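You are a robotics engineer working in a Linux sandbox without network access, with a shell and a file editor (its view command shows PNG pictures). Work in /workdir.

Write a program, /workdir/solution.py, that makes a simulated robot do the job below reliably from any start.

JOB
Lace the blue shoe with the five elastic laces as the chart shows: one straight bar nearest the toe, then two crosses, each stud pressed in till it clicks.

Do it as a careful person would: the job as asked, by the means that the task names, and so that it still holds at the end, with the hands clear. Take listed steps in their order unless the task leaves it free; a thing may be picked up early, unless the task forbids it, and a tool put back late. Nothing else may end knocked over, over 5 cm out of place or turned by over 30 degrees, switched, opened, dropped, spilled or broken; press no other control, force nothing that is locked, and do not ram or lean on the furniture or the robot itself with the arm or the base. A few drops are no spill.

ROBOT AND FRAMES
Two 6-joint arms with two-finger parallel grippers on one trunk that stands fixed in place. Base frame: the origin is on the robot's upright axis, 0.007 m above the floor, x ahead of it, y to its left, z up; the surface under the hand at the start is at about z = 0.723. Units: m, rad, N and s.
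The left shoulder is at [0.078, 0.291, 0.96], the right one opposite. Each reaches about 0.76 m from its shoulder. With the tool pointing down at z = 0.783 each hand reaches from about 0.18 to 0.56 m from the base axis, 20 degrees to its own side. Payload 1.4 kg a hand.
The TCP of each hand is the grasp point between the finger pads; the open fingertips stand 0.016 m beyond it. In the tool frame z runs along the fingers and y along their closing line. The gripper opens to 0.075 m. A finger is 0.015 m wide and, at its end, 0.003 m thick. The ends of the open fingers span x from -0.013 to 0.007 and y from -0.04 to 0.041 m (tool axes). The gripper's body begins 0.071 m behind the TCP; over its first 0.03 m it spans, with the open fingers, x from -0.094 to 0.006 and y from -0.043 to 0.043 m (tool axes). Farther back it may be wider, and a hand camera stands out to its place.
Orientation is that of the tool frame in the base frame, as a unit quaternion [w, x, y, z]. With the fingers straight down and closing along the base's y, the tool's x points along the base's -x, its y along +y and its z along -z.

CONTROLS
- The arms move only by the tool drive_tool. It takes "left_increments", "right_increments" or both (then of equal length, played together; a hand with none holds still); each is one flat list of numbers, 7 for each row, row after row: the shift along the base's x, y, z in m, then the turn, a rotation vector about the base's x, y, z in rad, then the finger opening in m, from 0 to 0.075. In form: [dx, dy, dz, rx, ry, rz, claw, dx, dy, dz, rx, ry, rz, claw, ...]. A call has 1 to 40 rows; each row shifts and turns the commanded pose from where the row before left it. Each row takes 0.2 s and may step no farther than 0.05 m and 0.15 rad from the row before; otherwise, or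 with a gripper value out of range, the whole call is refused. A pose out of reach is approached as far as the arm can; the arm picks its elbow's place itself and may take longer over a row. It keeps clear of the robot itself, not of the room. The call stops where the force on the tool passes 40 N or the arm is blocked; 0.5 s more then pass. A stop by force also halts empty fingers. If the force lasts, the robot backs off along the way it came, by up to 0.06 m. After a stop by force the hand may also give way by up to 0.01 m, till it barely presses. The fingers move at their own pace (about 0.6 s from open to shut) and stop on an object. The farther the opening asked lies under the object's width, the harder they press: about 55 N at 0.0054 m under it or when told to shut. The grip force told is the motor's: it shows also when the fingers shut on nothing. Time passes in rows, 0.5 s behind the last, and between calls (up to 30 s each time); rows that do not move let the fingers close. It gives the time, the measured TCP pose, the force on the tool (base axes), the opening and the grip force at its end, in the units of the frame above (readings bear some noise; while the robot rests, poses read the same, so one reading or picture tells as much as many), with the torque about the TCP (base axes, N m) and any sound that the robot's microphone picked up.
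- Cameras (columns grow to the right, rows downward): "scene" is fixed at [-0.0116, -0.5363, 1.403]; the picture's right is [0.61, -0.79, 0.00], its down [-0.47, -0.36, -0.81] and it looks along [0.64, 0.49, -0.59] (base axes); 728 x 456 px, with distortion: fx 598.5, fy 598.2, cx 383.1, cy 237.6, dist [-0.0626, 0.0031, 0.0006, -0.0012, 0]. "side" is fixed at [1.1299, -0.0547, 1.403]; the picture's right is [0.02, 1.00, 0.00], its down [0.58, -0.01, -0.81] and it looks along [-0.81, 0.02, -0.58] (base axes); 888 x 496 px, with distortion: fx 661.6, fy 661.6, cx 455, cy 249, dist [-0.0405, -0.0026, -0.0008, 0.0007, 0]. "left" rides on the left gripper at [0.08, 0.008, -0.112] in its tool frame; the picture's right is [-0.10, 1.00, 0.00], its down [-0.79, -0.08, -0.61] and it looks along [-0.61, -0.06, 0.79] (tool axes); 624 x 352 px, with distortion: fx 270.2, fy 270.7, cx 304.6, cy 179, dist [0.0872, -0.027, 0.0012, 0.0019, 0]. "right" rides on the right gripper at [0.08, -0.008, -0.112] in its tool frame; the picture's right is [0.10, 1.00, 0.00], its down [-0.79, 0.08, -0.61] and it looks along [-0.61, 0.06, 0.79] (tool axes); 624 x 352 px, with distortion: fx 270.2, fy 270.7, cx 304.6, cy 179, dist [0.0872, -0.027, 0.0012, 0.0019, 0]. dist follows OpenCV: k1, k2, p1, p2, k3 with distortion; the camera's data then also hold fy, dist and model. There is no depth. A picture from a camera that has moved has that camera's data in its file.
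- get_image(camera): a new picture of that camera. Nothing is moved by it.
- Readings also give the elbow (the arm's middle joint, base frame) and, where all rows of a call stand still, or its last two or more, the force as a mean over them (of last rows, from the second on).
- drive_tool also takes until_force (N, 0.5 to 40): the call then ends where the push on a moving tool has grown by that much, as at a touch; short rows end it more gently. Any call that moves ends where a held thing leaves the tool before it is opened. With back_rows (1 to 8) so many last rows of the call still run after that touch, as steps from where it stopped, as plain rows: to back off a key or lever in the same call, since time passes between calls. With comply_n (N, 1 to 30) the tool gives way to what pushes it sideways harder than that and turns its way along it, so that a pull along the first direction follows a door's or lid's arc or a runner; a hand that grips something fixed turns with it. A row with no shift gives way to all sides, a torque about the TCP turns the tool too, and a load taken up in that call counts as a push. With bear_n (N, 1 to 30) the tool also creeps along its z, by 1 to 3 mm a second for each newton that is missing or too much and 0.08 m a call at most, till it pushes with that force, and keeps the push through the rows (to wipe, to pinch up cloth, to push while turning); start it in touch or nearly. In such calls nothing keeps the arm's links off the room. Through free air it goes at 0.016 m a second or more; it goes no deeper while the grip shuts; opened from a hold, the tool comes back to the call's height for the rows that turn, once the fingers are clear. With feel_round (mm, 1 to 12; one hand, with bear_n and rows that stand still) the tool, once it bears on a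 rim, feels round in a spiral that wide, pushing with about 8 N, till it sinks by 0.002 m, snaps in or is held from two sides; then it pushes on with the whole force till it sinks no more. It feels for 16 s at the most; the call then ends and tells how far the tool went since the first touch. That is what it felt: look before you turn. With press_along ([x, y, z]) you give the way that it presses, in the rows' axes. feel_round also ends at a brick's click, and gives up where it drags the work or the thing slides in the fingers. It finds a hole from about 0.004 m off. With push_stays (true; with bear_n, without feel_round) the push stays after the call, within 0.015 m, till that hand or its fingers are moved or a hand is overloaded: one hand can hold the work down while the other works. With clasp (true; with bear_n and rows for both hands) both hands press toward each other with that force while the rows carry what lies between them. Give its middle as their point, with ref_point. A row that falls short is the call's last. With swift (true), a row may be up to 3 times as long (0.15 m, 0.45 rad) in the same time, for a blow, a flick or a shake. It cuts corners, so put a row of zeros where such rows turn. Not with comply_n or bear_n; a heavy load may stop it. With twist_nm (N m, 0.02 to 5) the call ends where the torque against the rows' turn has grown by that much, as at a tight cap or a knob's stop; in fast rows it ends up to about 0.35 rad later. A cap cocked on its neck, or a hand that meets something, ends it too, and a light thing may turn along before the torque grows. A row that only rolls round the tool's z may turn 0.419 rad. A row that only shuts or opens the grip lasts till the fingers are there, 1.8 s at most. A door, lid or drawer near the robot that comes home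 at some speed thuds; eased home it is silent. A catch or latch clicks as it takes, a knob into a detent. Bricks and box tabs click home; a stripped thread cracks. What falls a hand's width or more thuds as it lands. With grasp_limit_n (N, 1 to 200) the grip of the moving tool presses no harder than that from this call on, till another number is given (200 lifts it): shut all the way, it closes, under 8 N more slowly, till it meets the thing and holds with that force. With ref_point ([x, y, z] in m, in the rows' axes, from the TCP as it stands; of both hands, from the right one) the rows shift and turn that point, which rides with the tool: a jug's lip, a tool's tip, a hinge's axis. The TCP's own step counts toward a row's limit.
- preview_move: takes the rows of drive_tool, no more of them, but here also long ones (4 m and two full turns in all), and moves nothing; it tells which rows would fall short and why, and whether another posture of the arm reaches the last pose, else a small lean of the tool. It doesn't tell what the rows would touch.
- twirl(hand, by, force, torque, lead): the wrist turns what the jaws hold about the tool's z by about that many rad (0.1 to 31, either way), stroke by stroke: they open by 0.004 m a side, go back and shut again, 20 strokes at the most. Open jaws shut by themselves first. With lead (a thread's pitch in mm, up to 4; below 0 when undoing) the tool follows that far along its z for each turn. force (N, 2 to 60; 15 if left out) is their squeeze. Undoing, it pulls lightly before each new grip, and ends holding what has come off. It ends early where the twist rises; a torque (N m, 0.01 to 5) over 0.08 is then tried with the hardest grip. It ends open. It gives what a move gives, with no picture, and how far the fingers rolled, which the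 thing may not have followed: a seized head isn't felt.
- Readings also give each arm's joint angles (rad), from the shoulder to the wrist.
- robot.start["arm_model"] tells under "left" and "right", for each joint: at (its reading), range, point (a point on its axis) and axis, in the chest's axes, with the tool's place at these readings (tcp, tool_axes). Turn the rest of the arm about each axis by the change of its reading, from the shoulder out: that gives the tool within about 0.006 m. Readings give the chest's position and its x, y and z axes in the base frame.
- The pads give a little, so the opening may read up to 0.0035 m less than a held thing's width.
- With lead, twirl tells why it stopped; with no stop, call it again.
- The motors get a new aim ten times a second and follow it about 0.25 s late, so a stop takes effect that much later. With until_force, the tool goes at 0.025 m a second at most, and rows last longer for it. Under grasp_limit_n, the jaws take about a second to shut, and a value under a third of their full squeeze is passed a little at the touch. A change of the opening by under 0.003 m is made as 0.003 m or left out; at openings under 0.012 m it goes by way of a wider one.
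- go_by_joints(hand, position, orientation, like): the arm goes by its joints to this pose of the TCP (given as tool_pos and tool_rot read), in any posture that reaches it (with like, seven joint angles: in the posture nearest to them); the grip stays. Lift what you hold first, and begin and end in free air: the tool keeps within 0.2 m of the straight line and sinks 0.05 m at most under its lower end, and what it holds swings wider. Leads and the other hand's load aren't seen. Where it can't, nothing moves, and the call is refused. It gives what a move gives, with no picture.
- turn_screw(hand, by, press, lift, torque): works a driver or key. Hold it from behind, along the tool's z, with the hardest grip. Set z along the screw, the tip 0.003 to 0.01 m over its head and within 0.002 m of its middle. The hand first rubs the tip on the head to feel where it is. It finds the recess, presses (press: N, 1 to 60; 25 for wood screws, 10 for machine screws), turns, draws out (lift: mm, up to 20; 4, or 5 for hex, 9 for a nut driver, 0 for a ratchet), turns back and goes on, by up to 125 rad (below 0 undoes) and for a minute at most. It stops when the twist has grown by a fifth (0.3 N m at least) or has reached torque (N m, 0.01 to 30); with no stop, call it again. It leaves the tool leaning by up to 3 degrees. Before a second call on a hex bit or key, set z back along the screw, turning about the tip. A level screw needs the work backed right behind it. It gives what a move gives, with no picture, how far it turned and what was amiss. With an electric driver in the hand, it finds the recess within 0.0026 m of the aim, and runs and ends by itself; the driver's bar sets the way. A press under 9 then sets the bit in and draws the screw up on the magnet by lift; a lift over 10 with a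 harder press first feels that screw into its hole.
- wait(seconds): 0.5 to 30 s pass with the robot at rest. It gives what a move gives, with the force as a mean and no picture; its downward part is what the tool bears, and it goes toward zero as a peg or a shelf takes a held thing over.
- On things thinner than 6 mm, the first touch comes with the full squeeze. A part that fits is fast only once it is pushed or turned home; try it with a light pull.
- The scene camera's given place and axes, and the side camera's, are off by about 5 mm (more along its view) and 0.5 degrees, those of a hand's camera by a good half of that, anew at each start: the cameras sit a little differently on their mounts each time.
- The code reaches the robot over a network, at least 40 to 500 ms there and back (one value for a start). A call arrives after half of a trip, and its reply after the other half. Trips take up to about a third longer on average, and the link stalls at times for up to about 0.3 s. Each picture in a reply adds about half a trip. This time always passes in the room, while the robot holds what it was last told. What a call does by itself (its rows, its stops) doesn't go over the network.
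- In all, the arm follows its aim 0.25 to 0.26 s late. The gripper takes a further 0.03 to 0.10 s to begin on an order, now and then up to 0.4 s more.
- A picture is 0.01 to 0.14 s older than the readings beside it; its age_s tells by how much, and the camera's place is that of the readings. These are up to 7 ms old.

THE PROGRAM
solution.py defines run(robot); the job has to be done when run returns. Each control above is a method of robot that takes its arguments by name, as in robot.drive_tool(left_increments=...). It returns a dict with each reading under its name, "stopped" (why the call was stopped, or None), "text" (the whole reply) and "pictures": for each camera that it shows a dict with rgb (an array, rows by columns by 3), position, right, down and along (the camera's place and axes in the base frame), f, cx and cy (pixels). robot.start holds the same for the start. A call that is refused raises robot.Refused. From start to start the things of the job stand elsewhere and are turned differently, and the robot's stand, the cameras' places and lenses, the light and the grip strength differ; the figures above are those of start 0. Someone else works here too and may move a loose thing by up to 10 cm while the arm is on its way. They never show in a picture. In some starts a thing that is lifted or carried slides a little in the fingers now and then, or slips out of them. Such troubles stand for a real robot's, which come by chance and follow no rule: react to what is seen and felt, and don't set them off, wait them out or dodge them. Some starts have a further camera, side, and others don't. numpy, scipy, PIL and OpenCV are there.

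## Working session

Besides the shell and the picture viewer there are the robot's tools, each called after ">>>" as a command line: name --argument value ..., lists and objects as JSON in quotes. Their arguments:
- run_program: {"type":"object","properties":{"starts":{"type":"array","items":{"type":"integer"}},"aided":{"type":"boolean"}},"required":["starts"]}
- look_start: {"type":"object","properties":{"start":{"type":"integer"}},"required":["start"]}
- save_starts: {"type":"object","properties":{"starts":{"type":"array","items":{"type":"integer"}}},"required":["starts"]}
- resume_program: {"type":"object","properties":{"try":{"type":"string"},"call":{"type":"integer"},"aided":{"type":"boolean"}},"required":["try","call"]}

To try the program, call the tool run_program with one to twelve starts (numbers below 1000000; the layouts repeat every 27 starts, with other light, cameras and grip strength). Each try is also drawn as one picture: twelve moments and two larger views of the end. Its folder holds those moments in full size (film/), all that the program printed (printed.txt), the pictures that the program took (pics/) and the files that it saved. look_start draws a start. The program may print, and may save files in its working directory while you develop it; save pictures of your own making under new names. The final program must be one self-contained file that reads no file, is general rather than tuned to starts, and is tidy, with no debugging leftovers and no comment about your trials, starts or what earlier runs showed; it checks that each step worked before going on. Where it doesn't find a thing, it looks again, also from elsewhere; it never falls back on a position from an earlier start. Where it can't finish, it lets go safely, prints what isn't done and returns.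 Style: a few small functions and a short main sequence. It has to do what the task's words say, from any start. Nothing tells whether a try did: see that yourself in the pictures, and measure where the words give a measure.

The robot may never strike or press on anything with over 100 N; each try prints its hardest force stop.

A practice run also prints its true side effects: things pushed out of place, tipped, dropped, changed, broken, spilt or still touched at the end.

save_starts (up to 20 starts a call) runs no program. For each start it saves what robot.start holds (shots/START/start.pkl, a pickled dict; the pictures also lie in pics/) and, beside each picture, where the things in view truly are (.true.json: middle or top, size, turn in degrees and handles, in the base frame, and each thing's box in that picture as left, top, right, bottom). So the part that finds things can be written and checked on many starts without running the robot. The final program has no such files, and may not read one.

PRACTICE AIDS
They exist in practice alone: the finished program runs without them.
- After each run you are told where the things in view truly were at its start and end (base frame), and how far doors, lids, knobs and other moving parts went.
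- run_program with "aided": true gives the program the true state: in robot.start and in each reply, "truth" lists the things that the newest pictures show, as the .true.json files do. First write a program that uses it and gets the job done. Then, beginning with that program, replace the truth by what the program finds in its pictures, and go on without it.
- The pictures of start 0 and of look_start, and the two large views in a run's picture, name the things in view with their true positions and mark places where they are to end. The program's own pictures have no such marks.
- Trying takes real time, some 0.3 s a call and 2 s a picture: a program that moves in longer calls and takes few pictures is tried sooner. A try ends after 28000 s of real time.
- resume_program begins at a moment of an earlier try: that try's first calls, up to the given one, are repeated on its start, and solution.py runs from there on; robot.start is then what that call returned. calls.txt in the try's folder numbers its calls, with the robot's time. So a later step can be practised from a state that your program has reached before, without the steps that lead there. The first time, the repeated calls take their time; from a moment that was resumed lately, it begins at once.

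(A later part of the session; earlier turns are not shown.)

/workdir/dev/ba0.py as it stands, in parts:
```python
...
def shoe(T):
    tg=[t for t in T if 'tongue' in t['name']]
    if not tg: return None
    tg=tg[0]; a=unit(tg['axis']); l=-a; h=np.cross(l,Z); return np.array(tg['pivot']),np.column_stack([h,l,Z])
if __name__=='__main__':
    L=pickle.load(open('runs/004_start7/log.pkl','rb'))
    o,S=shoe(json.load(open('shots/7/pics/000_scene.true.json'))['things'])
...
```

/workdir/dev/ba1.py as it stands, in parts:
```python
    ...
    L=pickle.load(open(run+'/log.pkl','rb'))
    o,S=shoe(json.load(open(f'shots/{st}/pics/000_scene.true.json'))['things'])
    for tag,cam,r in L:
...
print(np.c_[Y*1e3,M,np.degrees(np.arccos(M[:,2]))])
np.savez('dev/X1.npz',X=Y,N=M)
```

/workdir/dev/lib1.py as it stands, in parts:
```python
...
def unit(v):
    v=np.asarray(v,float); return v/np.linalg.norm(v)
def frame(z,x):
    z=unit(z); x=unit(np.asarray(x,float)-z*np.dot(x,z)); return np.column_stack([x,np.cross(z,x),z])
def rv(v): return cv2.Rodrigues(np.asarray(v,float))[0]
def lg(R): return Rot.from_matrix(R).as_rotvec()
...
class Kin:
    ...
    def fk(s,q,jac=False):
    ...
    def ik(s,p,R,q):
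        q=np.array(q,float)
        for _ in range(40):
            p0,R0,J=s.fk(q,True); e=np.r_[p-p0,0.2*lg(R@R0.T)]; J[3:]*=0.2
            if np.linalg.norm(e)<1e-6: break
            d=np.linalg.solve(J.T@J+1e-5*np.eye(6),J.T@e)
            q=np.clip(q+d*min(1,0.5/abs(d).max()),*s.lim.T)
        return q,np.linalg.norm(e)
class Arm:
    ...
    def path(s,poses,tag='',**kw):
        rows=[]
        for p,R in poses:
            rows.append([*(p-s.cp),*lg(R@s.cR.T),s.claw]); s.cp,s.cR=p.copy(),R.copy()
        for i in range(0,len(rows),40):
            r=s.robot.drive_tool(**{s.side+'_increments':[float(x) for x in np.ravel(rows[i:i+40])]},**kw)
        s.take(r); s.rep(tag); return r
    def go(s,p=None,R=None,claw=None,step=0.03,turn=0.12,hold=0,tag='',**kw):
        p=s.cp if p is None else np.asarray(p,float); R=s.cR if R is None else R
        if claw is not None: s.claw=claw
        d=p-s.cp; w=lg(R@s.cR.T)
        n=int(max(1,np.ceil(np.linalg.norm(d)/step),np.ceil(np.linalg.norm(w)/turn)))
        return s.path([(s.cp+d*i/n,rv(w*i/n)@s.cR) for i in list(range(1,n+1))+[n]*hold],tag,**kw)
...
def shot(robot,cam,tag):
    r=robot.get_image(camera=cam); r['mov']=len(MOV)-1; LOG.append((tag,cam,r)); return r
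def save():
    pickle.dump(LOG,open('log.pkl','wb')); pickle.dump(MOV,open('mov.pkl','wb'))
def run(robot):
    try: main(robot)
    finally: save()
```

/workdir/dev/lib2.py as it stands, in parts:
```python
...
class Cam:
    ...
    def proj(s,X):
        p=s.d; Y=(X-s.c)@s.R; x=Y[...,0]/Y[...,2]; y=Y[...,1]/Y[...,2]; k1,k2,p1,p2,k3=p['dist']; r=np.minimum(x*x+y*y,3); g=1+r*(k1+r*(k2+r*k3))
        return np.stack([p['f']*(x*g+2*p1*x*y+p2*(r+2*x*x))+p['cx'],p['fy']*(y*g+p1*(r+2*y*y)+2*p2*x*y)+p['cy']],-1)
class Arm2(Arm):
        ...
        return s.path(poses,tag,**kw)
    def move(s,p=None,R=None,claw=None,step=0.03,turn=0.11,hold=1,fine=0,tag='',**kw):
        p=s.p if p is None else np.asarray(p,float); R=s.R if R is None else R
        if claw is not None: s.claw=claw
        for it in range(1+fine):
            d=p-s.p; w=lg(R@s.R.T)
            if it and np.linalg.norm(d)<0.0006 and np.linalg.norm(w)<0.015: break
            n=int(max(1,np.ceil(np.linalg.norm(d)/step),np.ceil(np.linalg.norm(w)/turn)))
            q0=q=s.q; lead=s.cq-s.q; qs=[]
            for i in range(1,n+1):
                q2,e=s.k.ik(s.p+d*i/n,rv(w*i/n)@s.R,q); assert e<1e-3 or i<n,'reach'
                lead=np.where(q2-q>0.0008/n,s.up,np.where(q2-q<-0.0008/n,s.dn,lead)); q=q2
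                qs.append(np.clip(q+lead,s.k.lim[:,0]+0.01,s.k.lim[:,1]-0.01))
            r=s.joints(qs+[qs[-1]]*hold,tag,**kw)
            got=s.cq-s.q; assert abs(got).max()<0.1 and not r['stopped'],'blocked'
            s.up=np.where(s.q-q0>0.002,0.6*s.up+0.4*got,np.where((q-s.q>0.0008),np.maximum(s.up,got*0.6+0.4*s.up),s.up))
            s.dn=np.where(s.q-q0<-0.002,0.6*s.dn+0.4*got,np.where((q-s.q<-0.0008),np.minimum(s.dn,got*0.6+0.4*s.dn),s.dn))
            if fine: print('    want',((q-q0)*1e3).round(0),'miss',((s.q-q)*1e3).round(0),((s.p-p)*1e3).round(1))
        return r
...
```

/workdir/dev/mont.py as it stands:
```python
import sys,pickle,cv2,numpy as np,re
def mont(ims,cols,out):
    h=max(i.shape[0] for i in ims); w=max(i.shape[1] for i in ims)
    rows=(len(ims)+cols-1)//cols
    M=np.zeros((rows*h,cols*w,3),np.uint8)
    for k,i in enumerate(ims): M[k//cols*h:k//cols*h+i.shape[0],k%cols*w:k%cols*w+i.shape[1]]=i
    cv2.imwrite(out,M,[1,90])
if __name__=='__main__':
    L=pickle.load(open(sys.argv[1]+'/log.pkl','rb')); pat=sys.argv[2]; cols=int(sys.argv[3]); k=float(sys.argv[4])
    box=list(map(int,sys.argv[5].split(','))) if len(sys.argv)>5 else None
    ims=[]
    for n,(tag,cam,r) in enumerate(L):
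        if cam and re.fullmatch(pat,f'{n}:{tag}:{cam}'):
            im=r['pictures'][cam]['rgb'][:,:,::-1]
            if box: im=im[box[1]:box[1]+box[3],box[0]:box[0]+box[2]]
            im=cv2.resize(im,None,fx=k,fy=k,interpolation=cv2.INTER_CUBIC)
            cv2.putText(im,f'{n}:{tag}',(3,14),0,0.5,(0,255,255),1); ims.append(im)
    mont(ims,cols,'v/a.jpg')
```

```bash
cd /workdir; sed 's/  */ /g' runs/008_start7/printed.txt | cut -c1-200 | head -14; python3 dev/mont.py runs/008_start7 '.*(h[234]|lift):right' 4 3 230,70,160,200
```

```text
over t 2.7 dq [ -7. 14. -15. -20. 15. 9.] F [-6.3 -1.2 -0.4] w 0.075 0.0 
studfix 9 [ 0.0096 -0.0039 0.0045 -0.0078 0.0871 0.0151]
over t 4.5 dq [ -3. 25. -26. 21. -15. -10.] F [-8.8 -1.7 0.5] w 0.075 0.1 
 want [ -59. 316. -361. 119. -33. -72.] miss [-4. -7. 6. -7. -2. -1.] [ 1.1 -1.1 1.8]
over t 5.6 dq [ 4. 28. -24. 16. 15. -8.] F [-9.1 -2.3 1.5] w 0.075 0.1 
 want [ 4. 7. -6. 7. 2. 1.] miss [ 2. -7. 1. 1. 1. -3.] [0.4 0.5 2.9]
over t 6.6 dq [ -2. 20. -9. -19. -12. 10.] F [-9.3 -1.9 0.5] w 0.075 0.0 
 want [-2. 7. -1. -1. -1. 3.] miss [ -4. 5. -14. 1. -4. 0.] [ 3.9 -0.1 1.4]
studfix 9 [ 0.0074 -0.0077 -0.0018 0.0097 0.06 0.025 ]
over t 7.9 dq [ -2. 21. 11. -13. -12. -12.] F [2. 0.9 2.7] w 0.035 0.1 
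 want [-10. 30. 10. -64. -12. -20.] miss [-2. 2. -7. -6. -2. 1.] [3.5 0.1 0.8]
over t 9.0 dq [ 3. -26. 11. 10. 14. -10.] F [ 4. 0.3 -2.3] w 0.035 0.1 
 want [ 2. -2. 7. 6. 2. -1.] miss [ 2. 1. -5. 6. 2. -2.] [-0.4 0.7 0.6]
over t 10.1 dq [ -2. -26. 12. -13. -11. 9.] F [ 6.2 1.4 -1.3] w 0.035 0.1 
```

View /workdir/v/a.jpg

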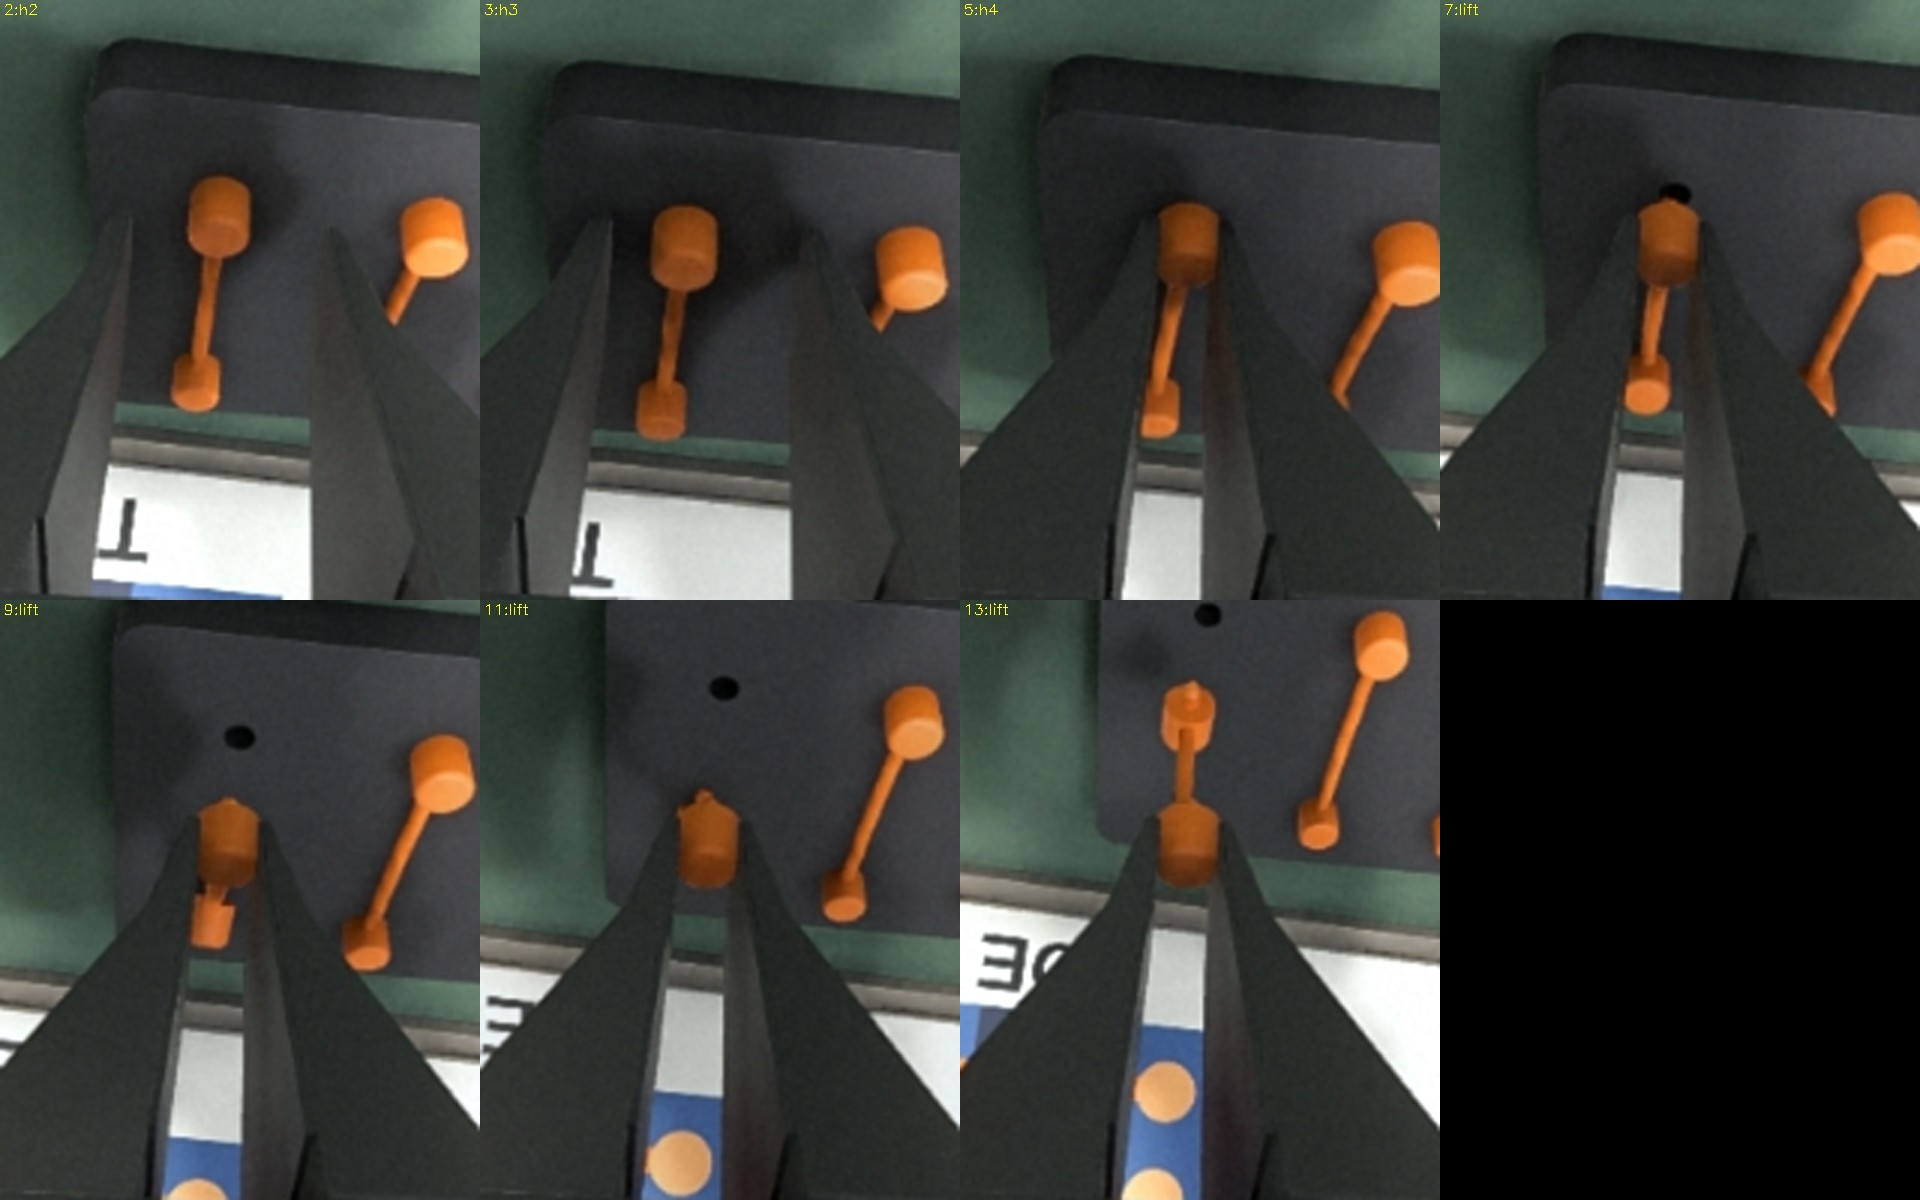

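```bash
cd /workdir; cat > dev/off.py <<'E'
import sys,json,glob
sys.path.insert(0,'/workdir/dev')
exec(open('/workdir/dev/lib1.py').read()); exec(open('/workdir/dev/lib2.py').read())
from mont import mont
from ba0 import shoe
def load(n):
    d=glob.glob(f'/workdir/runs/{n:03d}_*')[0]
    return pickle.load(open(d+'/log.pkl','rb')),pickle.load(open(d+'/mov.pkl','rb'))
def start(s): return pickle.load(open(f'/workdir/shots/{s}/start.pkl','rb'))
E
cat > /tmp/a.py <<'E'
exec(open('dev/off.py').read())
ims=[]
for s,side in((7,'right'),(3,'left'),(5,'right')):
    st=start(s); cam=Cam(st['pictures'][side]); T=Rot.from_quat(st[side+'_tool_rot'],scalar_first=True).as_matrix(); p=np.array(st[side+'_tool_pos'])
    row=[]
    for y in(-0.0375,0.0375):
        x,z=np.meshgrid(np.arange(-50,20,0.2),np.arange(-50,25,0.2))
        U=cam.proj(np.stack([x/1e3,x*0+y,z/1e3],-1)@T.T+p).astype(np.float32)
        im=cv2.remap(cam.rgb[:,:,::-1],U[...,0],U[...,1],cv2.INTER_CUBIC); im=(255*(im/255)**0.6).astype(np.uint8)
        im[::50,::5]=(0,0,255); im[::5,::50]=(0,0,255); row.append(im)
        u=cam.proj(T@[0.005,y,0.016]+p).round().astype(int)
        im=cv2.resize(cam.rgb[u[1]-12:u[1]+35,u[0]-20:u[0]+20,::-1],None,fx=8,fy=8,interpolation=cv2.INTER_CUBIC)[:375]; row.append((255*(im/255)**0.6).astype(np.uint8))
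    ims.append(np.hstack(row))
mont(ims,1,'v/a.jpg')
E
python3 /tmp/a.py; python3 -c "
import importlib
for m in ['mujoco','torch','numba','sklearn','skimage','matplotlib']:
    try: importlib.import_module(m); print(m,'ok')
    except Exception as e: print(m,'no')
"; which gcc
```

```text
mujoco ok
torch no
numba no
sklearn no
skimage no
matplotlib nowhich: no gcc in (/usr/local/sbin:/usr/local/bin:/usr/sbin:/usr/bin:/sbin:/bin)
```

View /workdir/v/a.jpg

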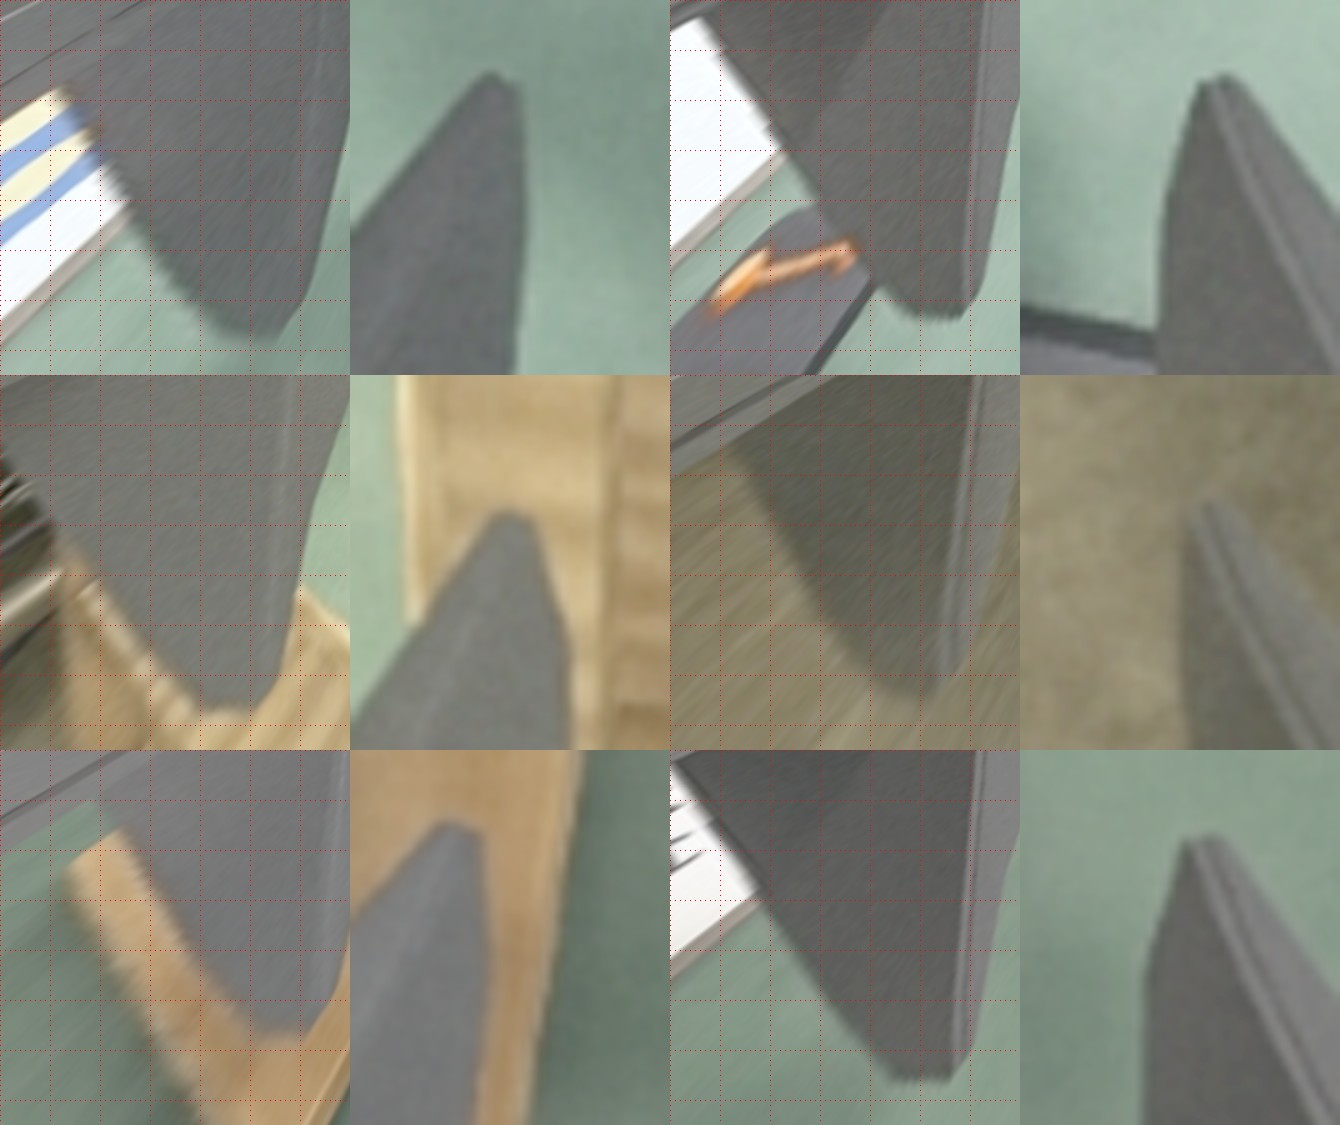

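```bash
cd /workdir; python3 - <<'E'
s=open('/workdir/dev/lib2.py').read()
s=s.replace("fine=0,tag='',**kw):","fine=0,tag='',ref=np.zeros(3),**kw):")
s=s.replace("q2,e=s.k.ik(s.p+d*i/n,rv(w*i/n)@s.R,q)","Ri=rv(w*i/n)@s.R; q2,e=s.k.ik(s.p+s.R@ref+(d+(R-s.R)@ref)*i/n-Ri@ref,Ri,q)")
open('/workdir/dev/lib2.py','w').write(s)
s=open('/workdir/dev/lib1.py').read()
s=s.replace("def run(robot):\n    try: main(robot)\n    finally: save()","""def run(robot):
    import contextlib
    try:
        with open('out.txt','w') as f, contextlib.redirect_stdout(f): main(robot)
    finally: save()""")
open('/workdir/dev/lib1.py','w').write(s)
E
cat > dev/e4.py <<'E'
def main(robot):
    a=Arm2(robot,'right'); b=Arm2(robot,'left')
    tg=[t for t in robot.start['truth'] if 'tongue' in t['name']][0]
    piv=np.array(tg['pivot']); l=-unit(tg['axis']); h=np.cross(l,Z); S=np.column_stack([h,l,Z])
    b.move([0.3,0.2,0.86],frame(-Z,[-1,0.5,0])); a.move([0.3,-0.12,0.86],frame(-Z,[-1,-0.3,0]))
    for x in (a,b):
        for w in (0.075,0.05,0.02,0): x.go(claw=w); shot(robot,x.side,f'w{w}')
    b.move([0.3,0.3,0.92]); a.move([0.3,-0.15,0.95],claw=0.05)
    c=piv+h*0.045+Z*0.028
    H=np.array([(x,s*y,z) for s in(-1,1) for x,y,z in [(0,.03,.016),(-.045,.035,-.035),(-.095,.045,-.06),(0,.08,-.07),(-.09,.08,-.07),(.1,.03,-.1),(.1,.03,-.14)]])
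    def safe(p,R):
        Q=(H@R.T+p-piv)@S
        top=np.maximum(np.interp(Q[:,0],[-.1,-.07,0,.07,.2,.22],[-.04,-.01,.012,.055,.06,-.04])-np.maximum(abs(Q[:,1])-.03,0)*1.5,-0.045)
        return (Q[:,2]-top).min()>0.018
    first=True
    for yaw,fw,sd in [(0,0,0),(0,25,0),(0,45,0),(0,45,30),(0,20,30),(0,0,30),(0,10,50),(45,0,0),(45,0,25),(45,25,35),(90,0,35),(90,-15,15),(90,20,15),(90,20,-15),(90,0,-35),(60,-10,-20),(0,-15,0),
                      (-60,-10,20),(-90,0,35),(-90,20,15),(-90,20,-15),(-90,-15,-15),(-90,0,-35),(-45,25,-35),(-45,0,-25),(-45,0,0),(0,10,-50),(0,0,-30),(0,20,-30),(0,45,-30),(0,25,0),(0,0,0)]:
        R=rv(np.radians(-fw*l+sd*h))@rv(Z*np.radians(yaw))@frame(-Z,-h)
        for dist in (0.06,0.075,0.09,None):
            if dist is None: break
            ref=np.array([-0.61,0.06,0.79])*dist; p=c-R@ref; q,e=a.k.ik(p,R,a.q)
            if safe(p,R) and e<1e-4 and (q>a.k.lim[:,0]+0.05).all() and (q<a.k.lim[:,1]-0.05).all(): break
        if dist is None: print('skip',yaw,fw,sd); continue
        if first: a.move(p+Z*0.04,R); first=False
        a.move(p,R,ref=ref,hold=2); shot(robot,'right',f'view{yaw}_{fw}_{sd}')
E
cat dev/lib1.py dev/lib2.py dev/e4.py > solution.py
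```

```text
(no output)
```

>>> run_program --starts '[1,7,16]' --aided true

```text
start 1: the program crashed; ended at 48 s after 49 calls; force stops 0; side effects: none; picture: runs/009_start1/film.png
truly, at the start (base frame, m): orange elastic lace middle [0.642, 0.134, 0.744]; lace stud middle [0.613, 0.146, 0.744], turned -112.0 degrees; lace stud middle [0.671, 0.122, 0.744], turned 68.0 degrees; orange elastic lace middle [0.626, 0.095, 0.744]; lace stud middle [0.597, 0.107, 0.744], turned -112.0 degrees; lace stud middle [0.655, 0.083, 0.744], turned 68.0 degrees; orange elastic lace middle [0.61, 0.056, 0.744]; lace stud middle [0.582, 0.068, 0.744], turned -112.0 degrees; lace stud middle [0.639, 0.045, 0.744], turned 68.0 degrees; orange elastic lace middle [0.594, 0.017, 0.744]; lace stud middle [0.566, 0.029, 0.744], turned -112.0 degrees; lace stud middle [0.623, 0.006, 0.744], turned 68.0 degrees; orange elastic lace middle [0.579, -0.021, 0.744]; lace stud middle [0.55, -0.01, 0.744], turned -112.0 degrees; lace stud middle [0.607, -0.033, 0.744], turned 68.0 degrees; blue shoe tongue middle [0.504, -0.329, 0.828], turned to -6.5 degrees (shut -43.0, open 0.0)
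truly, at the end (base frame, m): orange elastic lace middle [0.642, 0.134, 0.744]; lace stud middle [0.613, 0.146, 0.744], turned -112.0 degrees; lace stud middle [0.671, 0.122, 0.744], turned 68.0 degrees; orange elastic lace middle [0.626, 0.095, 0.744]; lace stud middle [0.597, 0.107, 0.744], turned -112.0 degrees; lace stud middle [0.655, 0.083, 0.744], turned 68.0 degrees; orange elastic lace middle [0.61, 0.056, 0.744]; lace stud middle [0.582, 0.068, 0.744], turned -112.0 degrees; lace stud middle [0.639, 0.045, 0.744], turned 68.0 degrees; orange elastic lace middle [0.594, 0.017, 0.744]; lace stud middle [0.566, 0.029, 0.744], turned -112.0 degrees; lace stud middle [0.623, 0.006, 0.744], turned 68.0 degrees; orange elastic lace middle [0.579, -0.021, 0.744]; lace stud middle [0.55, -0.01, 0.744], turned -112.0 degrees; lace stud middle [0.607, -0.033, 0.744], turned 68.0 degrees; blue shoe tongue middle [0.504, -0.329, 0.828], turned to -6.5 degrees (shut -43.0, open 0.0)
truly, parts that move: blue shoe tongue turns from -43 (shut) to 0 (open) degrees: -6.5 at the start, -6.5 to -6.5 on the way, -6.5 at the end
Traceback (most recent call last):
  File "solution.py", line 73, in run
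    with open('out.txt','w') as f, contextlib.redirect_stdout(f): main(robot)
                                                                  ~~~~^^^^^^^
  File "solution.py", line 154, in main
    a.move(p,R,ref=ref,hold=2); shot(robot,'right',f'view{yaw}_{fw}_{sd}')
    ~~~~~~^^^^^^^^^^^^^^^^^^^^
  File "solution.py", line 105, in move
    Ri=rv(w*i/n)@s.R; q2,e=s.k.ik(s.p+s.R@ref+(d+(R-s.R)@ref)*i/n-Ri@ref,Ri,q); assert e<1e-3 or i<n,'reach'
                                                                                       ^^^^^^^^^^^^^
AssertionError: reach

start 7: the program ran to its end; ended at 86 s after 71 calls; force stops 0; side effects: none; picture: runs/009_start7/film.png
truly, at the start (base frame, m): orange elastic lace middle [0.585, -0.032, 0.756]; lace stud middle [0.554, -0.028, 0.756], turned -98.0 degrees; lace stud middle [0.616, -0.037, 0.756], turned 82.0 degrees; orange elastic lace middle [0.579, -0.074, 0.756]; lace stud middle [0.548, -0.069, 0.756], turned -98.0 degrees; lace stud middle [0.61, -0.078, 0.756], turned 82.0 degrees; orange elastic lace middle [0.573, -0.115, 0.756]; lace stud middle [0.542, -0.111, 0.756], turned -98.0 degrees; lace stud middle [0.604, -0.12, 0.756], turned 82.0 degrees; orange elastic lace middle [0.567, -0.157, 0.756]; lace stud middle [0.536, -0.152, 0.756], turned -98.0 degrees; lace stud middle [0.598, -0.161, 0.756], turned 82.0 degrees; orange elastic lace middle [0.561, -0.199, 0.756]; lace stud middle [0.53, -0.194, 0.756], turned -98.0 degrees; lace stud middle [0.592, -0.203, 0.756], turned 82.0 degrees; blue shoe tongue middle [0.456, -0.444, 0.84], turned to -6.5 degrees (shut -43.0, open 0.0)
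truly, at the end (base frame, m): orange elastic lace middle [0.585, -0.032, 0.756]; lace stud middle [0.554, -0.028, 0.756], turned -98.0 degrees; lace stud middle [0.616, -0.037, 0.756], turned 82.0 degrees; orange elastic lace middle [0.579, -0.074, 0.756]; lace stud middle [0.548, -0.069, 0.756], turned -98.0 degrees; lace stud middle [0.61, -0.078, 0.756], turned 82.0 degrees; orange elastic lace middle [0.573, -0.115, 0.756]; lace stud middle [0.542, -0.111, 0.756], turned -98.0 degrees; lace stud middle [0.604, -0.12, 0.756], turned 82.0 degrees; orange elastic lace middle [0.567, -0.157, 0.756]; lace stud middle [0.536, -0.152, 0.756], turned -98.0 degrees; lace stud middle [0.598, -0.161, 0.756], turned 82.0 degrees; orange elastic lace middle [0.561, -0.199, 0.756]; lace stud middle [0.53, -0.194, 0.756], turned -98.0 degrees; lace stud middle [0.592, -0.203, 0.756], turned 82.0 degrees; blue shoe tongue middle [0.456, -0.444, 0.84], turned to -6.5 degrees (shut -43.0, open 0.0)
truly, parts that move: blue shoe tongue turns from -43 (shut) to 0 (open) degrees: -6.5 at the start, -6.5 to -6.5 on the way, -6.5 at the end

start 16: the program crashed; ended at 50 s after 49 calls; force stops 0; side effects: none; picture: runs/009_start16/film.png
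truly, at the start (base frame, m): orange elastic lace middle [0.579, 0.087, 0.737]; lace stud middle [0.548, 0.091, 0.737], turned -97.0 degrees; lace stud middle [0.609, 0.083, 0.737], turned 82.0 degrees; orange elastic lace middle [0.573, 0.045, 0.737]; lace stud middle [0.543, 0.049, 0.737], turned -97.0 degrees; lace stud middle [0.604, 0.041, 0.737], turned 82.0 degrees; orange elastic lace middle [0.568, 0.004, 0.737]; lace stud middle [0.537, 0.008, 0.737], turned -97.0 degrees; lace stud middle [0.599, 0.0, 0.737], turned 82.0 degrees; orange elastic lace middle [0.562, -0.038, 0.737]; lace stud middle [0.532, -0.034, 0.737], turned -97.0 degrees; lace stud middle [0.593, -0.042, 0.737], turned 82.0 degrees; orange elastic lace middle [0.557, -0.08, 0.737]; lace stud middle [0.526, -0.076, 0.737], turned -97.0 degrees; lace stud middle [0.588, -0.084, 0.737], turned 82.0 degrees; blue shoe tongue middle [0.478, -0.421, 0.821], turned to -6.5 degrees (shut -43.0, open 0.0)
truly, at the end (base frame, m): orange elastic lace middle [0.579, 0.087, 0.737]; lace stud middle [0.548, 0.091, 0.737], turned -97.0 degrees; lace stud middle [0.609, 0.083, 0.737], turned 82.0 degrees; orange elastic lace middle [0.573, 0.045, 0.737]; lace stud middle [0.543, 0.049, 0.737], turned -97.0 degrees; lace stud middle [0.604, 0.041, 0.737], turned 82.0 degrees; orange elastic lace middle [0.568, 0.004, 0.737]; lace stud middle [0.537, 0.008, 0.737], turned -97.0 degrees; lace stud middle [0.599, 0.0, 0.737], turned 82.0 degrees; orange elastic lace middle [0.562, -0.038, 0.737]; lace stud middle [0.532, -0.034, 0.737], turned -97.0 degrees; lace stud middle [0.593, -0.042, 0.737], turned 82.0 degrees; orange elastic lace middle [0.557, -0.08, 0.737]; lace stud middle [0.526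, -0.076, 0.737], turned -97.0 degrees; lace stud middle [0.588, -0.084, 0.737], turned 82.0 degrees; blue shoe tongue middle [0.478, -0.421, 0.821], turned to -6.5 degrees (shut -43.0, open 0.0)
truly, parts that move: blue shoe tongue turns from -43 (shut) to 0 (open) degrees: -6.5 at the start, -6.5 to -6.5 on the way, -6.5 at the end
Traceback (most recent call last):
  File "solution.py", line 73, in run
    with open('out.txt','w') as f, contextlib.redirect_stdout(f): main(robot)
                                                                  ~~~~^^^^^^^
  File "solution.py", line 154, in main
    a.move(p,R,ref=ref,hold=2); shot(robot,'right',f'view{yaw}_{fw}_{sd}')
    ~~~~~~^^^^^^^^^^^^^^^^^^^^
  File "solution.py", line 105, in move
    Ri=rv(w*i/n)@s.R; q2,e=s.k.ik(s.p+s.R@ref+(d+(R-s.R)@ref)*i/n-Ri@ref,Ri,q); assert e<1e-3 or i<n,'reach'
                                                                                       ^^^^^^^^^^^^^
AssertionError: reach
```

```bash
cd /workdir; cat > dev/ba2.py <<'E'
exec(open('dev/off.py').read())
from scipy.sparse import lil_matrix
D=np.load('dev/X1.npz'); X=D['X']; N=D['N']
def circ(c,n,r,k=24):
    F=frame(n,[1,0,0]); t=np.arange(k)*2*np.pi/k
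    return c+r*(np.cos(t)[:,None]*F[:,0]+np.sin(t)[:,None]*F[:,1])
def moved(cam,d):
    import copy; c=copy.copy(cam); c.c=cam.c+d[:3]; c.R=rv(d[3:])@cam.R; return c
def peaks(cam,e,g,W=28):
    a=cam.proj(circ(X[e],N[e],0.0035,12)).round().astype(int)+100; b=cam.proj(circ(X[e],N[e],0.0058,12)).round().astype(int)+100
    cut=lambda u:g[u[1]-W:u[1]+W+1,u[0]-W:u[0]+W+1]
    d=np.array([cut(u)-cut(v) for u,v in zip(a,b)]); s=cv2.GaussianBlur(np.minimum(d,0.6).mean(0),(0,0),0.8)
    P=np.argwhere((s==cv2.dilate(s,np.ones((7,7))))&(s>0.3))
    return cam.proj(X[e])+P[:,::-1]-W
views=[]
for run in ['004_start7','005_start7','009_start7','009_start1','009_start16']:
    st=int(run.split('start')[1]); L=pickle.load(open(f'runs/{run}/log.pkl','rb')); M=pickle.load(open(f'runs/{run}/mov.pkl','rb')) if run>'005' else None
    o,S=shoe(json.load(open(f'shots/{st}/pics/000_scene.true.json'))['things'])
    for tag,c,r in L:
        if not tag.startswith('view'): continue
        cam=Cam(r['pictures'][c]); cam.c=S.T@(cam.c-o); cam.R=S.T@cam.R
        g=np.pad(cv2.GaussianBlur(np.log(cam.rgb[...,0].astype(np.float32)+15),(0,0),0.5),100)
        vis=[e for e in range(10) if unit(cam.c-X[e])@N[e]>0.35]
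        C=[(e,u) for e in vis for u in peaks(cam,e,g)]
        if len(C)<5: continue
        E=np.array([e for e,u in C]); U=np.array([u for e,u in C]); dl=U-cam.proj(X[E])
        k=np.exp(-((dl[:,None]-dl)**2).sum(2)/30).sum(1).argmax(); ok=np.linalg.norm(dl-dl[k],axis=1)<7
        if ok.sum()<6: continue
        d=least_squares(lambda d:np.r_[(moved(cam,d).proj(X[E])-U)[ok].ravel()/0.5,d[:3]/0.005,d[3:]/0.05],np.zeros(6),loss='soft_l1').x
        views.append(dict(cam=cam,d=d,run=run,tag=tag,st=st,o=o,S=S,m=M[r['mov']] if M else None,m0=M[r['mov']-1] if M else None))
print(len(views))
rad=0.0044; off=0.1; MIR=np.array([1,-1,1])
def unpack(x):
    X=x[:15].reshape(5,3); N=np.array([unit([a,b,1]) for a,b in x[15:25].reshape(5,2)])
    return np.r_[X*MIR,X],np.r_[N*MIR,N],x[25],x[26],x[27:].reshape(-1,6)
for it in range(3):
    obs=[]
    for v in views:
        cam=moved(v['cam'],v['d']); im=cam.rgb[...,0].astype(float); o=[]
        for e in range(10):
            if unit(cam.c-X[e])@N[e]<0.55: continue
            u=cam.proj(circ(X[e],N[e],rad)); t=np.roll(u,-1,0)-np.roll(u,1,0); n=np.c_[t[:,1],-t[:,0]]; n/=np.linalg.norm(n,axis=1)[:,None]
            n*=np.sign(((u-u.mean(0))*n).sum(1))[:,None]
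            s=np.arange(-1.6,1.61,0.05); P=u[:,None]+s[None,:,None]*n[:,None]
            g=np.gradient(map_coordinates(im,[P[...,1],P[...,0]],order=3),axis=1); k=g.argmin(1); ok=(k>2)&(k<len(s)-3)&(g.min(1)<-0.6)
            if ok.sum()>16: o.append(np.c_[e*24+np.arange(24),u+s[k][:,None]*n,n][ok])
        obs.append(np.vstack(o) if o else np.zeros((0,5)))
    def vres(C,off,v,d,o): return np.r_[(((moved(v['cam'],d).proj(C[o[:,0].astype(int)])-o[:,1:3])*o[:,3:]).sum(1)+off)/0.2,d[:3]/0.004,d[3:]/0.05]
    def res(x):
        X,N,rad,off,D=unpack(x); C=np.vstack([circ(X[e],N[e],rad) for e in range(10)])
        return np.concatenate([vres(C,off,v,d,o) for v,d,o in zip(views,D,obs)])
    x=np.r_[X[5:].ravel(),(N[5:,:2]/N[5:,2:]).ravel(),rad,off,np.ravel([v['d'] for v in views])]
    idx=np.concatenate([[i]*(len(o)+6) for i,o in enumerate(obs)])
    for k in range(5):
        r=res(x); J=np.zeros((len(r),len(x)))
        for j in range(27): y=x.copy(); y[j]+=1e-6; J[:,j]=(res(y)-r)/1e-6
        for j in range(6): y=x.copy(); y[27+j::6]+=1e-6; J[np.arange(len(r)),27+6*idx+j]=(res(y)-r)/1e-6
        w=(1+r**2)**-0.5; x-=np.linalg.solve(J.T@(J*w[:,None]),J.T@(w*r))
    X,N,rad,off,D=unpack(x)
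    for v,d,o in zip(views,D,obs): v['d']=d; v['n']=len(o)
    print(it,np.sqrt(np.mean(r**2))*0.2,rad,off)
print(np.c_[X*1e3,N,np.degrees(np.arccos(N[:,2]))][5:])
np.savez('dev/X2.npz',X=X,N=N)
for v in views: v['pic']=v['cam'].d; v['c']=v['cam'].c; v['R']=v['cam'].R; del v['cam']
pickle.dump(views,open('dev/views.pkl','wb'))
E
time python3 dev/ba2.py
cat > /tmp/a.py <<'E'
exec(open('dev/off.py').read())
V=pickle.load(open('dev/views.pkl','rb')); c0=np.array([0.04,0,0.027])
for st in (7,1,16):
    k=Kin(start(st),'right'); vs=[v for v in V if v['st']==st and v['m'] and v['n']>110]
    for mode in (0,1,2,3):
        def res(x,raw=False):
            out=[]
            for v in vs:
                q=v['m']['q']; p,R,J=k.fk(q,True); c=v['S']@v['c']+v['o']; C=v['S']@v['R']
                cl=R.T@(c-p)+x[:3]; Cl=rv(x[3:6])@R.T@C
                g=(J[:3]+np.cross(J[3:].T,R@[-0.04,0,-0.12]).T)[2]
                p,R=k.fk(q+(mode>0)*x[12:18]+(mode>1)*(x[18:24]*g/0.3+x[30:36]*np.tanh(g/0.01))+(mode>2)*x[24:30]*np.tanh((q-v['m0']['q'])/0.02))
                c=p+R@cl; C=R@Cl
                Y=C@(rv(v['d'][3:])@v['R']).T@(c0-v['c']-v['d'][:3])+c
                Q=C@(rv(v['d'][3:])@v['R']).T@v['S'].T
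                out.append(np.r_[(Y-(v['S']@c0+v['o'])-x[6:9])/0.001,(lg(Q)-x[9:12])/0.01])
            if raw: return np.array(out)
            return np.r_[np.ravel(out),x[:3]/0.003,x[3:6]/0.005,x[6:9]/0.003,x[9:12]/0.02,x[12:]/0.03]
        r=least_squares(res,np.zeros(36)); print(st,len(vs),mode,res(r.x,True).std(0).round(2))
    print((r.x.reshape(6,6)*1e3).round(1))
E
python3 /tmp/a.py
```

```text
41
0 0.23400730451876295 0.004097405780736864 0.5244615989341628
1 0.24680234661176242 0.004091449556183138 0.5449257185007536
2 0.2495745642616309 0.004096604661853129 0.5397416906356134
[[ 8.4653 21.8488 10.4715 -0.3997  0.123   0.9083 24.7235]
 [24.3639 21.746  18.094  -0.4507  0.1964  0.8708 29.4499]
 [40.0691 21.3818 26.0793 -0.4496  0.2996  0.8415 32.7041]
 [55.8618 20.5072 33.837  -0.3382  0.4966  0.7994 36.9271]
 [72.9632 21.9241 35.7427 -0.2376  0.7017  0.6717 47.8034]]
7 22 0 [2.04 1.68 4.01 1.27 1.23 0.87]
7 22 1 [0.52 0.66 0.42 0.59 0.51 0.4 ]
7 22 2 [0.46 0.69 0.3  0.51 0.45 0.42]
7 22 3 [0.32 0.49 0.29 0.47 0.39 0.37]
[[ -0.5  -0.9  -2.7  -0.4   1.3   0.8]
 [  6.9  -2.4  -1.1 -18.8  -8.9  -7.8]
 [  9.5 -13.3   9.4 -48.   45.   18.3]
 [ -0.  -22.1  12.9 -17.7 -19.4   0.4]
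 [ -2.4  -0.7  -1.3  -2.   -1.7   0.1]
 [ -0.   13.3  -9.4  -2.3  -5.5  12.5]]
1 7 0 [1.01 0.42 1.41 0.58 0.7  0.71]
1 7 1 [0.53 0.22 0.34 0.48 0.69 0.49]
1 7 2 [0.22 0.18 0.32 0.48 0.39 0.48]
1 7 3 [0.17 0.11 0.17 0.26 0.38 0.44]
[[ -0.9  -0.3   1.   -0.7   0.   -0.4]
 [  0.4  -0.1  -0.9 -17.5 -14.2  -1.3]
 [  7.   -1.5  -0.5  -2.1   7.9 -17.4]
 [ -0.   -8.    1.9  -5.8  -0.1   0.2]
 [  0.1  -0.5   0.8   1.4  12.2   3.6]
 [ -0.    1.5   0.5  -5.    1.7   6.1]]
16 7 0 [1.27 0.54 2.2  0.63 0.99 0.58]
16 7 1 [0.48 0.4  0.52 0.59 0.62 0.34]
16 7 2 [0.25 0.34 0.33 0.56 0.53 0.35]
16 7 3 [0.2  0.29 0.24 0.51 0.48 0.43]
[[ -3.3   0.5  -1.2  -1.3   1.4   0.3]
 [  2.3  -0.5  -0.6 -12.4   4.2  -4.3]
 [  1.1  -6.7  -4.6  -6.   25.9  13.2]
 [ -0.  -24.9   9.3  -3.4  -3.   -0.1]
 [  2.9  -0.9  -0.4  -1.1   1.1  -0.3]
 [  0.    6.7   4.6  -6.3  -7.2  -3.1]]
real	0m6.551s
user	0m8.259s
sys	0m0.152s
```

```bash
cd /workdir; cat > dev/fing.py <<'E'
exec(open('dev/off.py').read())
import copy
def moved(cam,d):
    c=copy.copy(cam); c.c=cam.c+d[:3]; c.R=rv(d[3:])@cam.R; return c
sets=[]
for st in (1,7,16):
    L=pickle.load(open(f'runs/009_start{st}/log.pkl','rb')); M=pickle.load(open(f'runs/009_start{st}/mov.pkl','rb'))
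    for side in('right','left'):
        s=[]
        for tag,c,r in L:
            if tag[0]=='w' and c==side:
                m=M[r['mov']]; cam=Cam(r['pictures'][c]); cam.c=m['R'].T@(cam.c-m['p']); cam.R=m['R'].T@cam.R; s.append((cam,float(tag[1:])))
        sets.append(s)
V0=np.array([(-34,0,-22),(-10,0,13),(-6,0,16),(3,0,16),(3,3,16),(4,4,12),(5,10,-14)])*1e-3
SEG=[(0,1,24),(2,3,8),(3,4,3),(5,6,24)]
def contour(cam,V,w,s):
    P=np.vstack([V[a]+(V[b]-V[a])*((np.arange(n)+1)/(n+1))[:,None] for a,b,n in SEG]); T=np.vstack([[V[b]-V[a]]*n for a,b,n in SEG])
    f=lambda P:cam.proj((P+[0,w/2,0])*[1,s,1]); u=f(P); t=f(P+T*0.01)-u; n=np.c_[t[:,1],-t[:,0]]*s
    return u,n/np.linalg.norm(n,axis=1)[:,None]
D=np.zeros((6,6)); V=V0.copy()
for i,S in enumerate(sets):
    cam,w=S[0]; g=cv2.GaussianBlur(np.log(cam.rgb[...,1]+10.),(0,0),1); tg=[]
    for s in(-1,1):
        u,n=contour(cam,V,w,s); sh=np.mgrid[-20:21,-20:21].reshape(2,-1).T; P=u+sh[:,None]
        sc=np.minimum(map_coordinates(g,(P+1.5*n).T[::-1],order=1)-map_coordinates(g,(P-1.5*n).T[::-1],order=1),0.5).mean(0); tg.append(u+sh[sc.argmax()])
    D[i]=least_squares(lambda d:np.r_[np.ravel([contour(moved(cam,d),V,w,s)[0]-t for s,t in zip((-1,1),tg)]),d[3:]/0.0005],np.zeros(6)).x
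for it in range(4):
    obs=[]
    for i,S in enumerate(sets):
        for cam,w in S[:3]:
            for s in(-1,1):
                u,n=contour(moved(cam,D[i]),V,w,s); r=np.arange(-3,3.01,0.05); P=u[:,None]+r[None,:,None]*n[:,None]
                g=np.gradient(map_coordinates(cv2.GaussianBlur(cam.rgb[...,1].astype(float),(0,0),0.6),[P[...,1],P[...,0]],order=3),axis=1); k=g.argmax(1)
                obs.append((i,cam,w,s,u+r[k][:,None]*n,n,(k>2)&(k<len(r)-3)))
    sig=np.full(V0.shape,0.003); sig[3,[0,2]]=1e-6; sig[2,2]=1e-5
    def res(x):
        V=x[:21].reshape(7,3); D=x[21:].reshape(6,6)
        return np.concatenate([((contour(moved(cam,D[i]),V,w,s)[0]-u)*n).sum(1)[ok]/0.2 for i,cam,w,s,u,n,ok in obs]+[((V-V0)/sig).ravel(),(D[:,3:]/0.001).ravel()])
    r=least_squares(res,np.r_[V.ravel(),D.ravel()],loss='soft_l1',x_scale=0.001,max_nfev=15); V=r.x[:21].reshape(7,3); D=r.x[21:].reshape(6,6); print(np.median(abs(r.fun))*0.2)
print(V*1e3); print((D*1e3).round(1))
ims=[]
for i in (0,3):
  for cam,w in sets[i][::2]:
    im=cv2.resize(cam.rgb[115:215,205:405,::-1],None,fx=4,fy=4,interpolation=cv2.INTER_CUBIC)
    for s in(-1,1):
        for u in contour(moved(cam,D[i]),V,w,s)[0]: cv2.circle(im,tuple(((u+0.5-[205,115])*4).astype(int)),1,(0,0,255),-1)
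    ims.append(im)
mont(ims,2,'v/a.jpg')
E
time python3 dev/fing.py
```

```text
0.16279266364846207
0.2666936982298793
0.14190172747367652
0.1418413336994138
[[-40.0082   0.9267 -16.9602]
 [-11.6672  -0.2345  14.5117]
 [ -5.0694   0.0258  15.9998]
 [  3.       0.2822  16.    ]
 [ -4.7999   7.2013  12.3067]
 [  0.6619  14.9066 -29.212 ]
 [  0.6043  17.7136 -35.8309]]
[[ -5.8   1.8   2.   -1.5   0.4   7.7]
 [ -8.    1.2   4.9  -3.3   0.7   1.8]
 [ -6.5   0.    0.2   1.4  -0.8   5. ]
 [ -0.5   3.1   1.   14.6 -20.2   0.9]
 [-10.6  -0.6   2.5  -1.9   2.2  -4.2]
 [ -7.5   1.6  -0.1  -2.6   0.   -2.4]]
real	0m13.027s
user	0m17.375s
sys	0m0.152s
```

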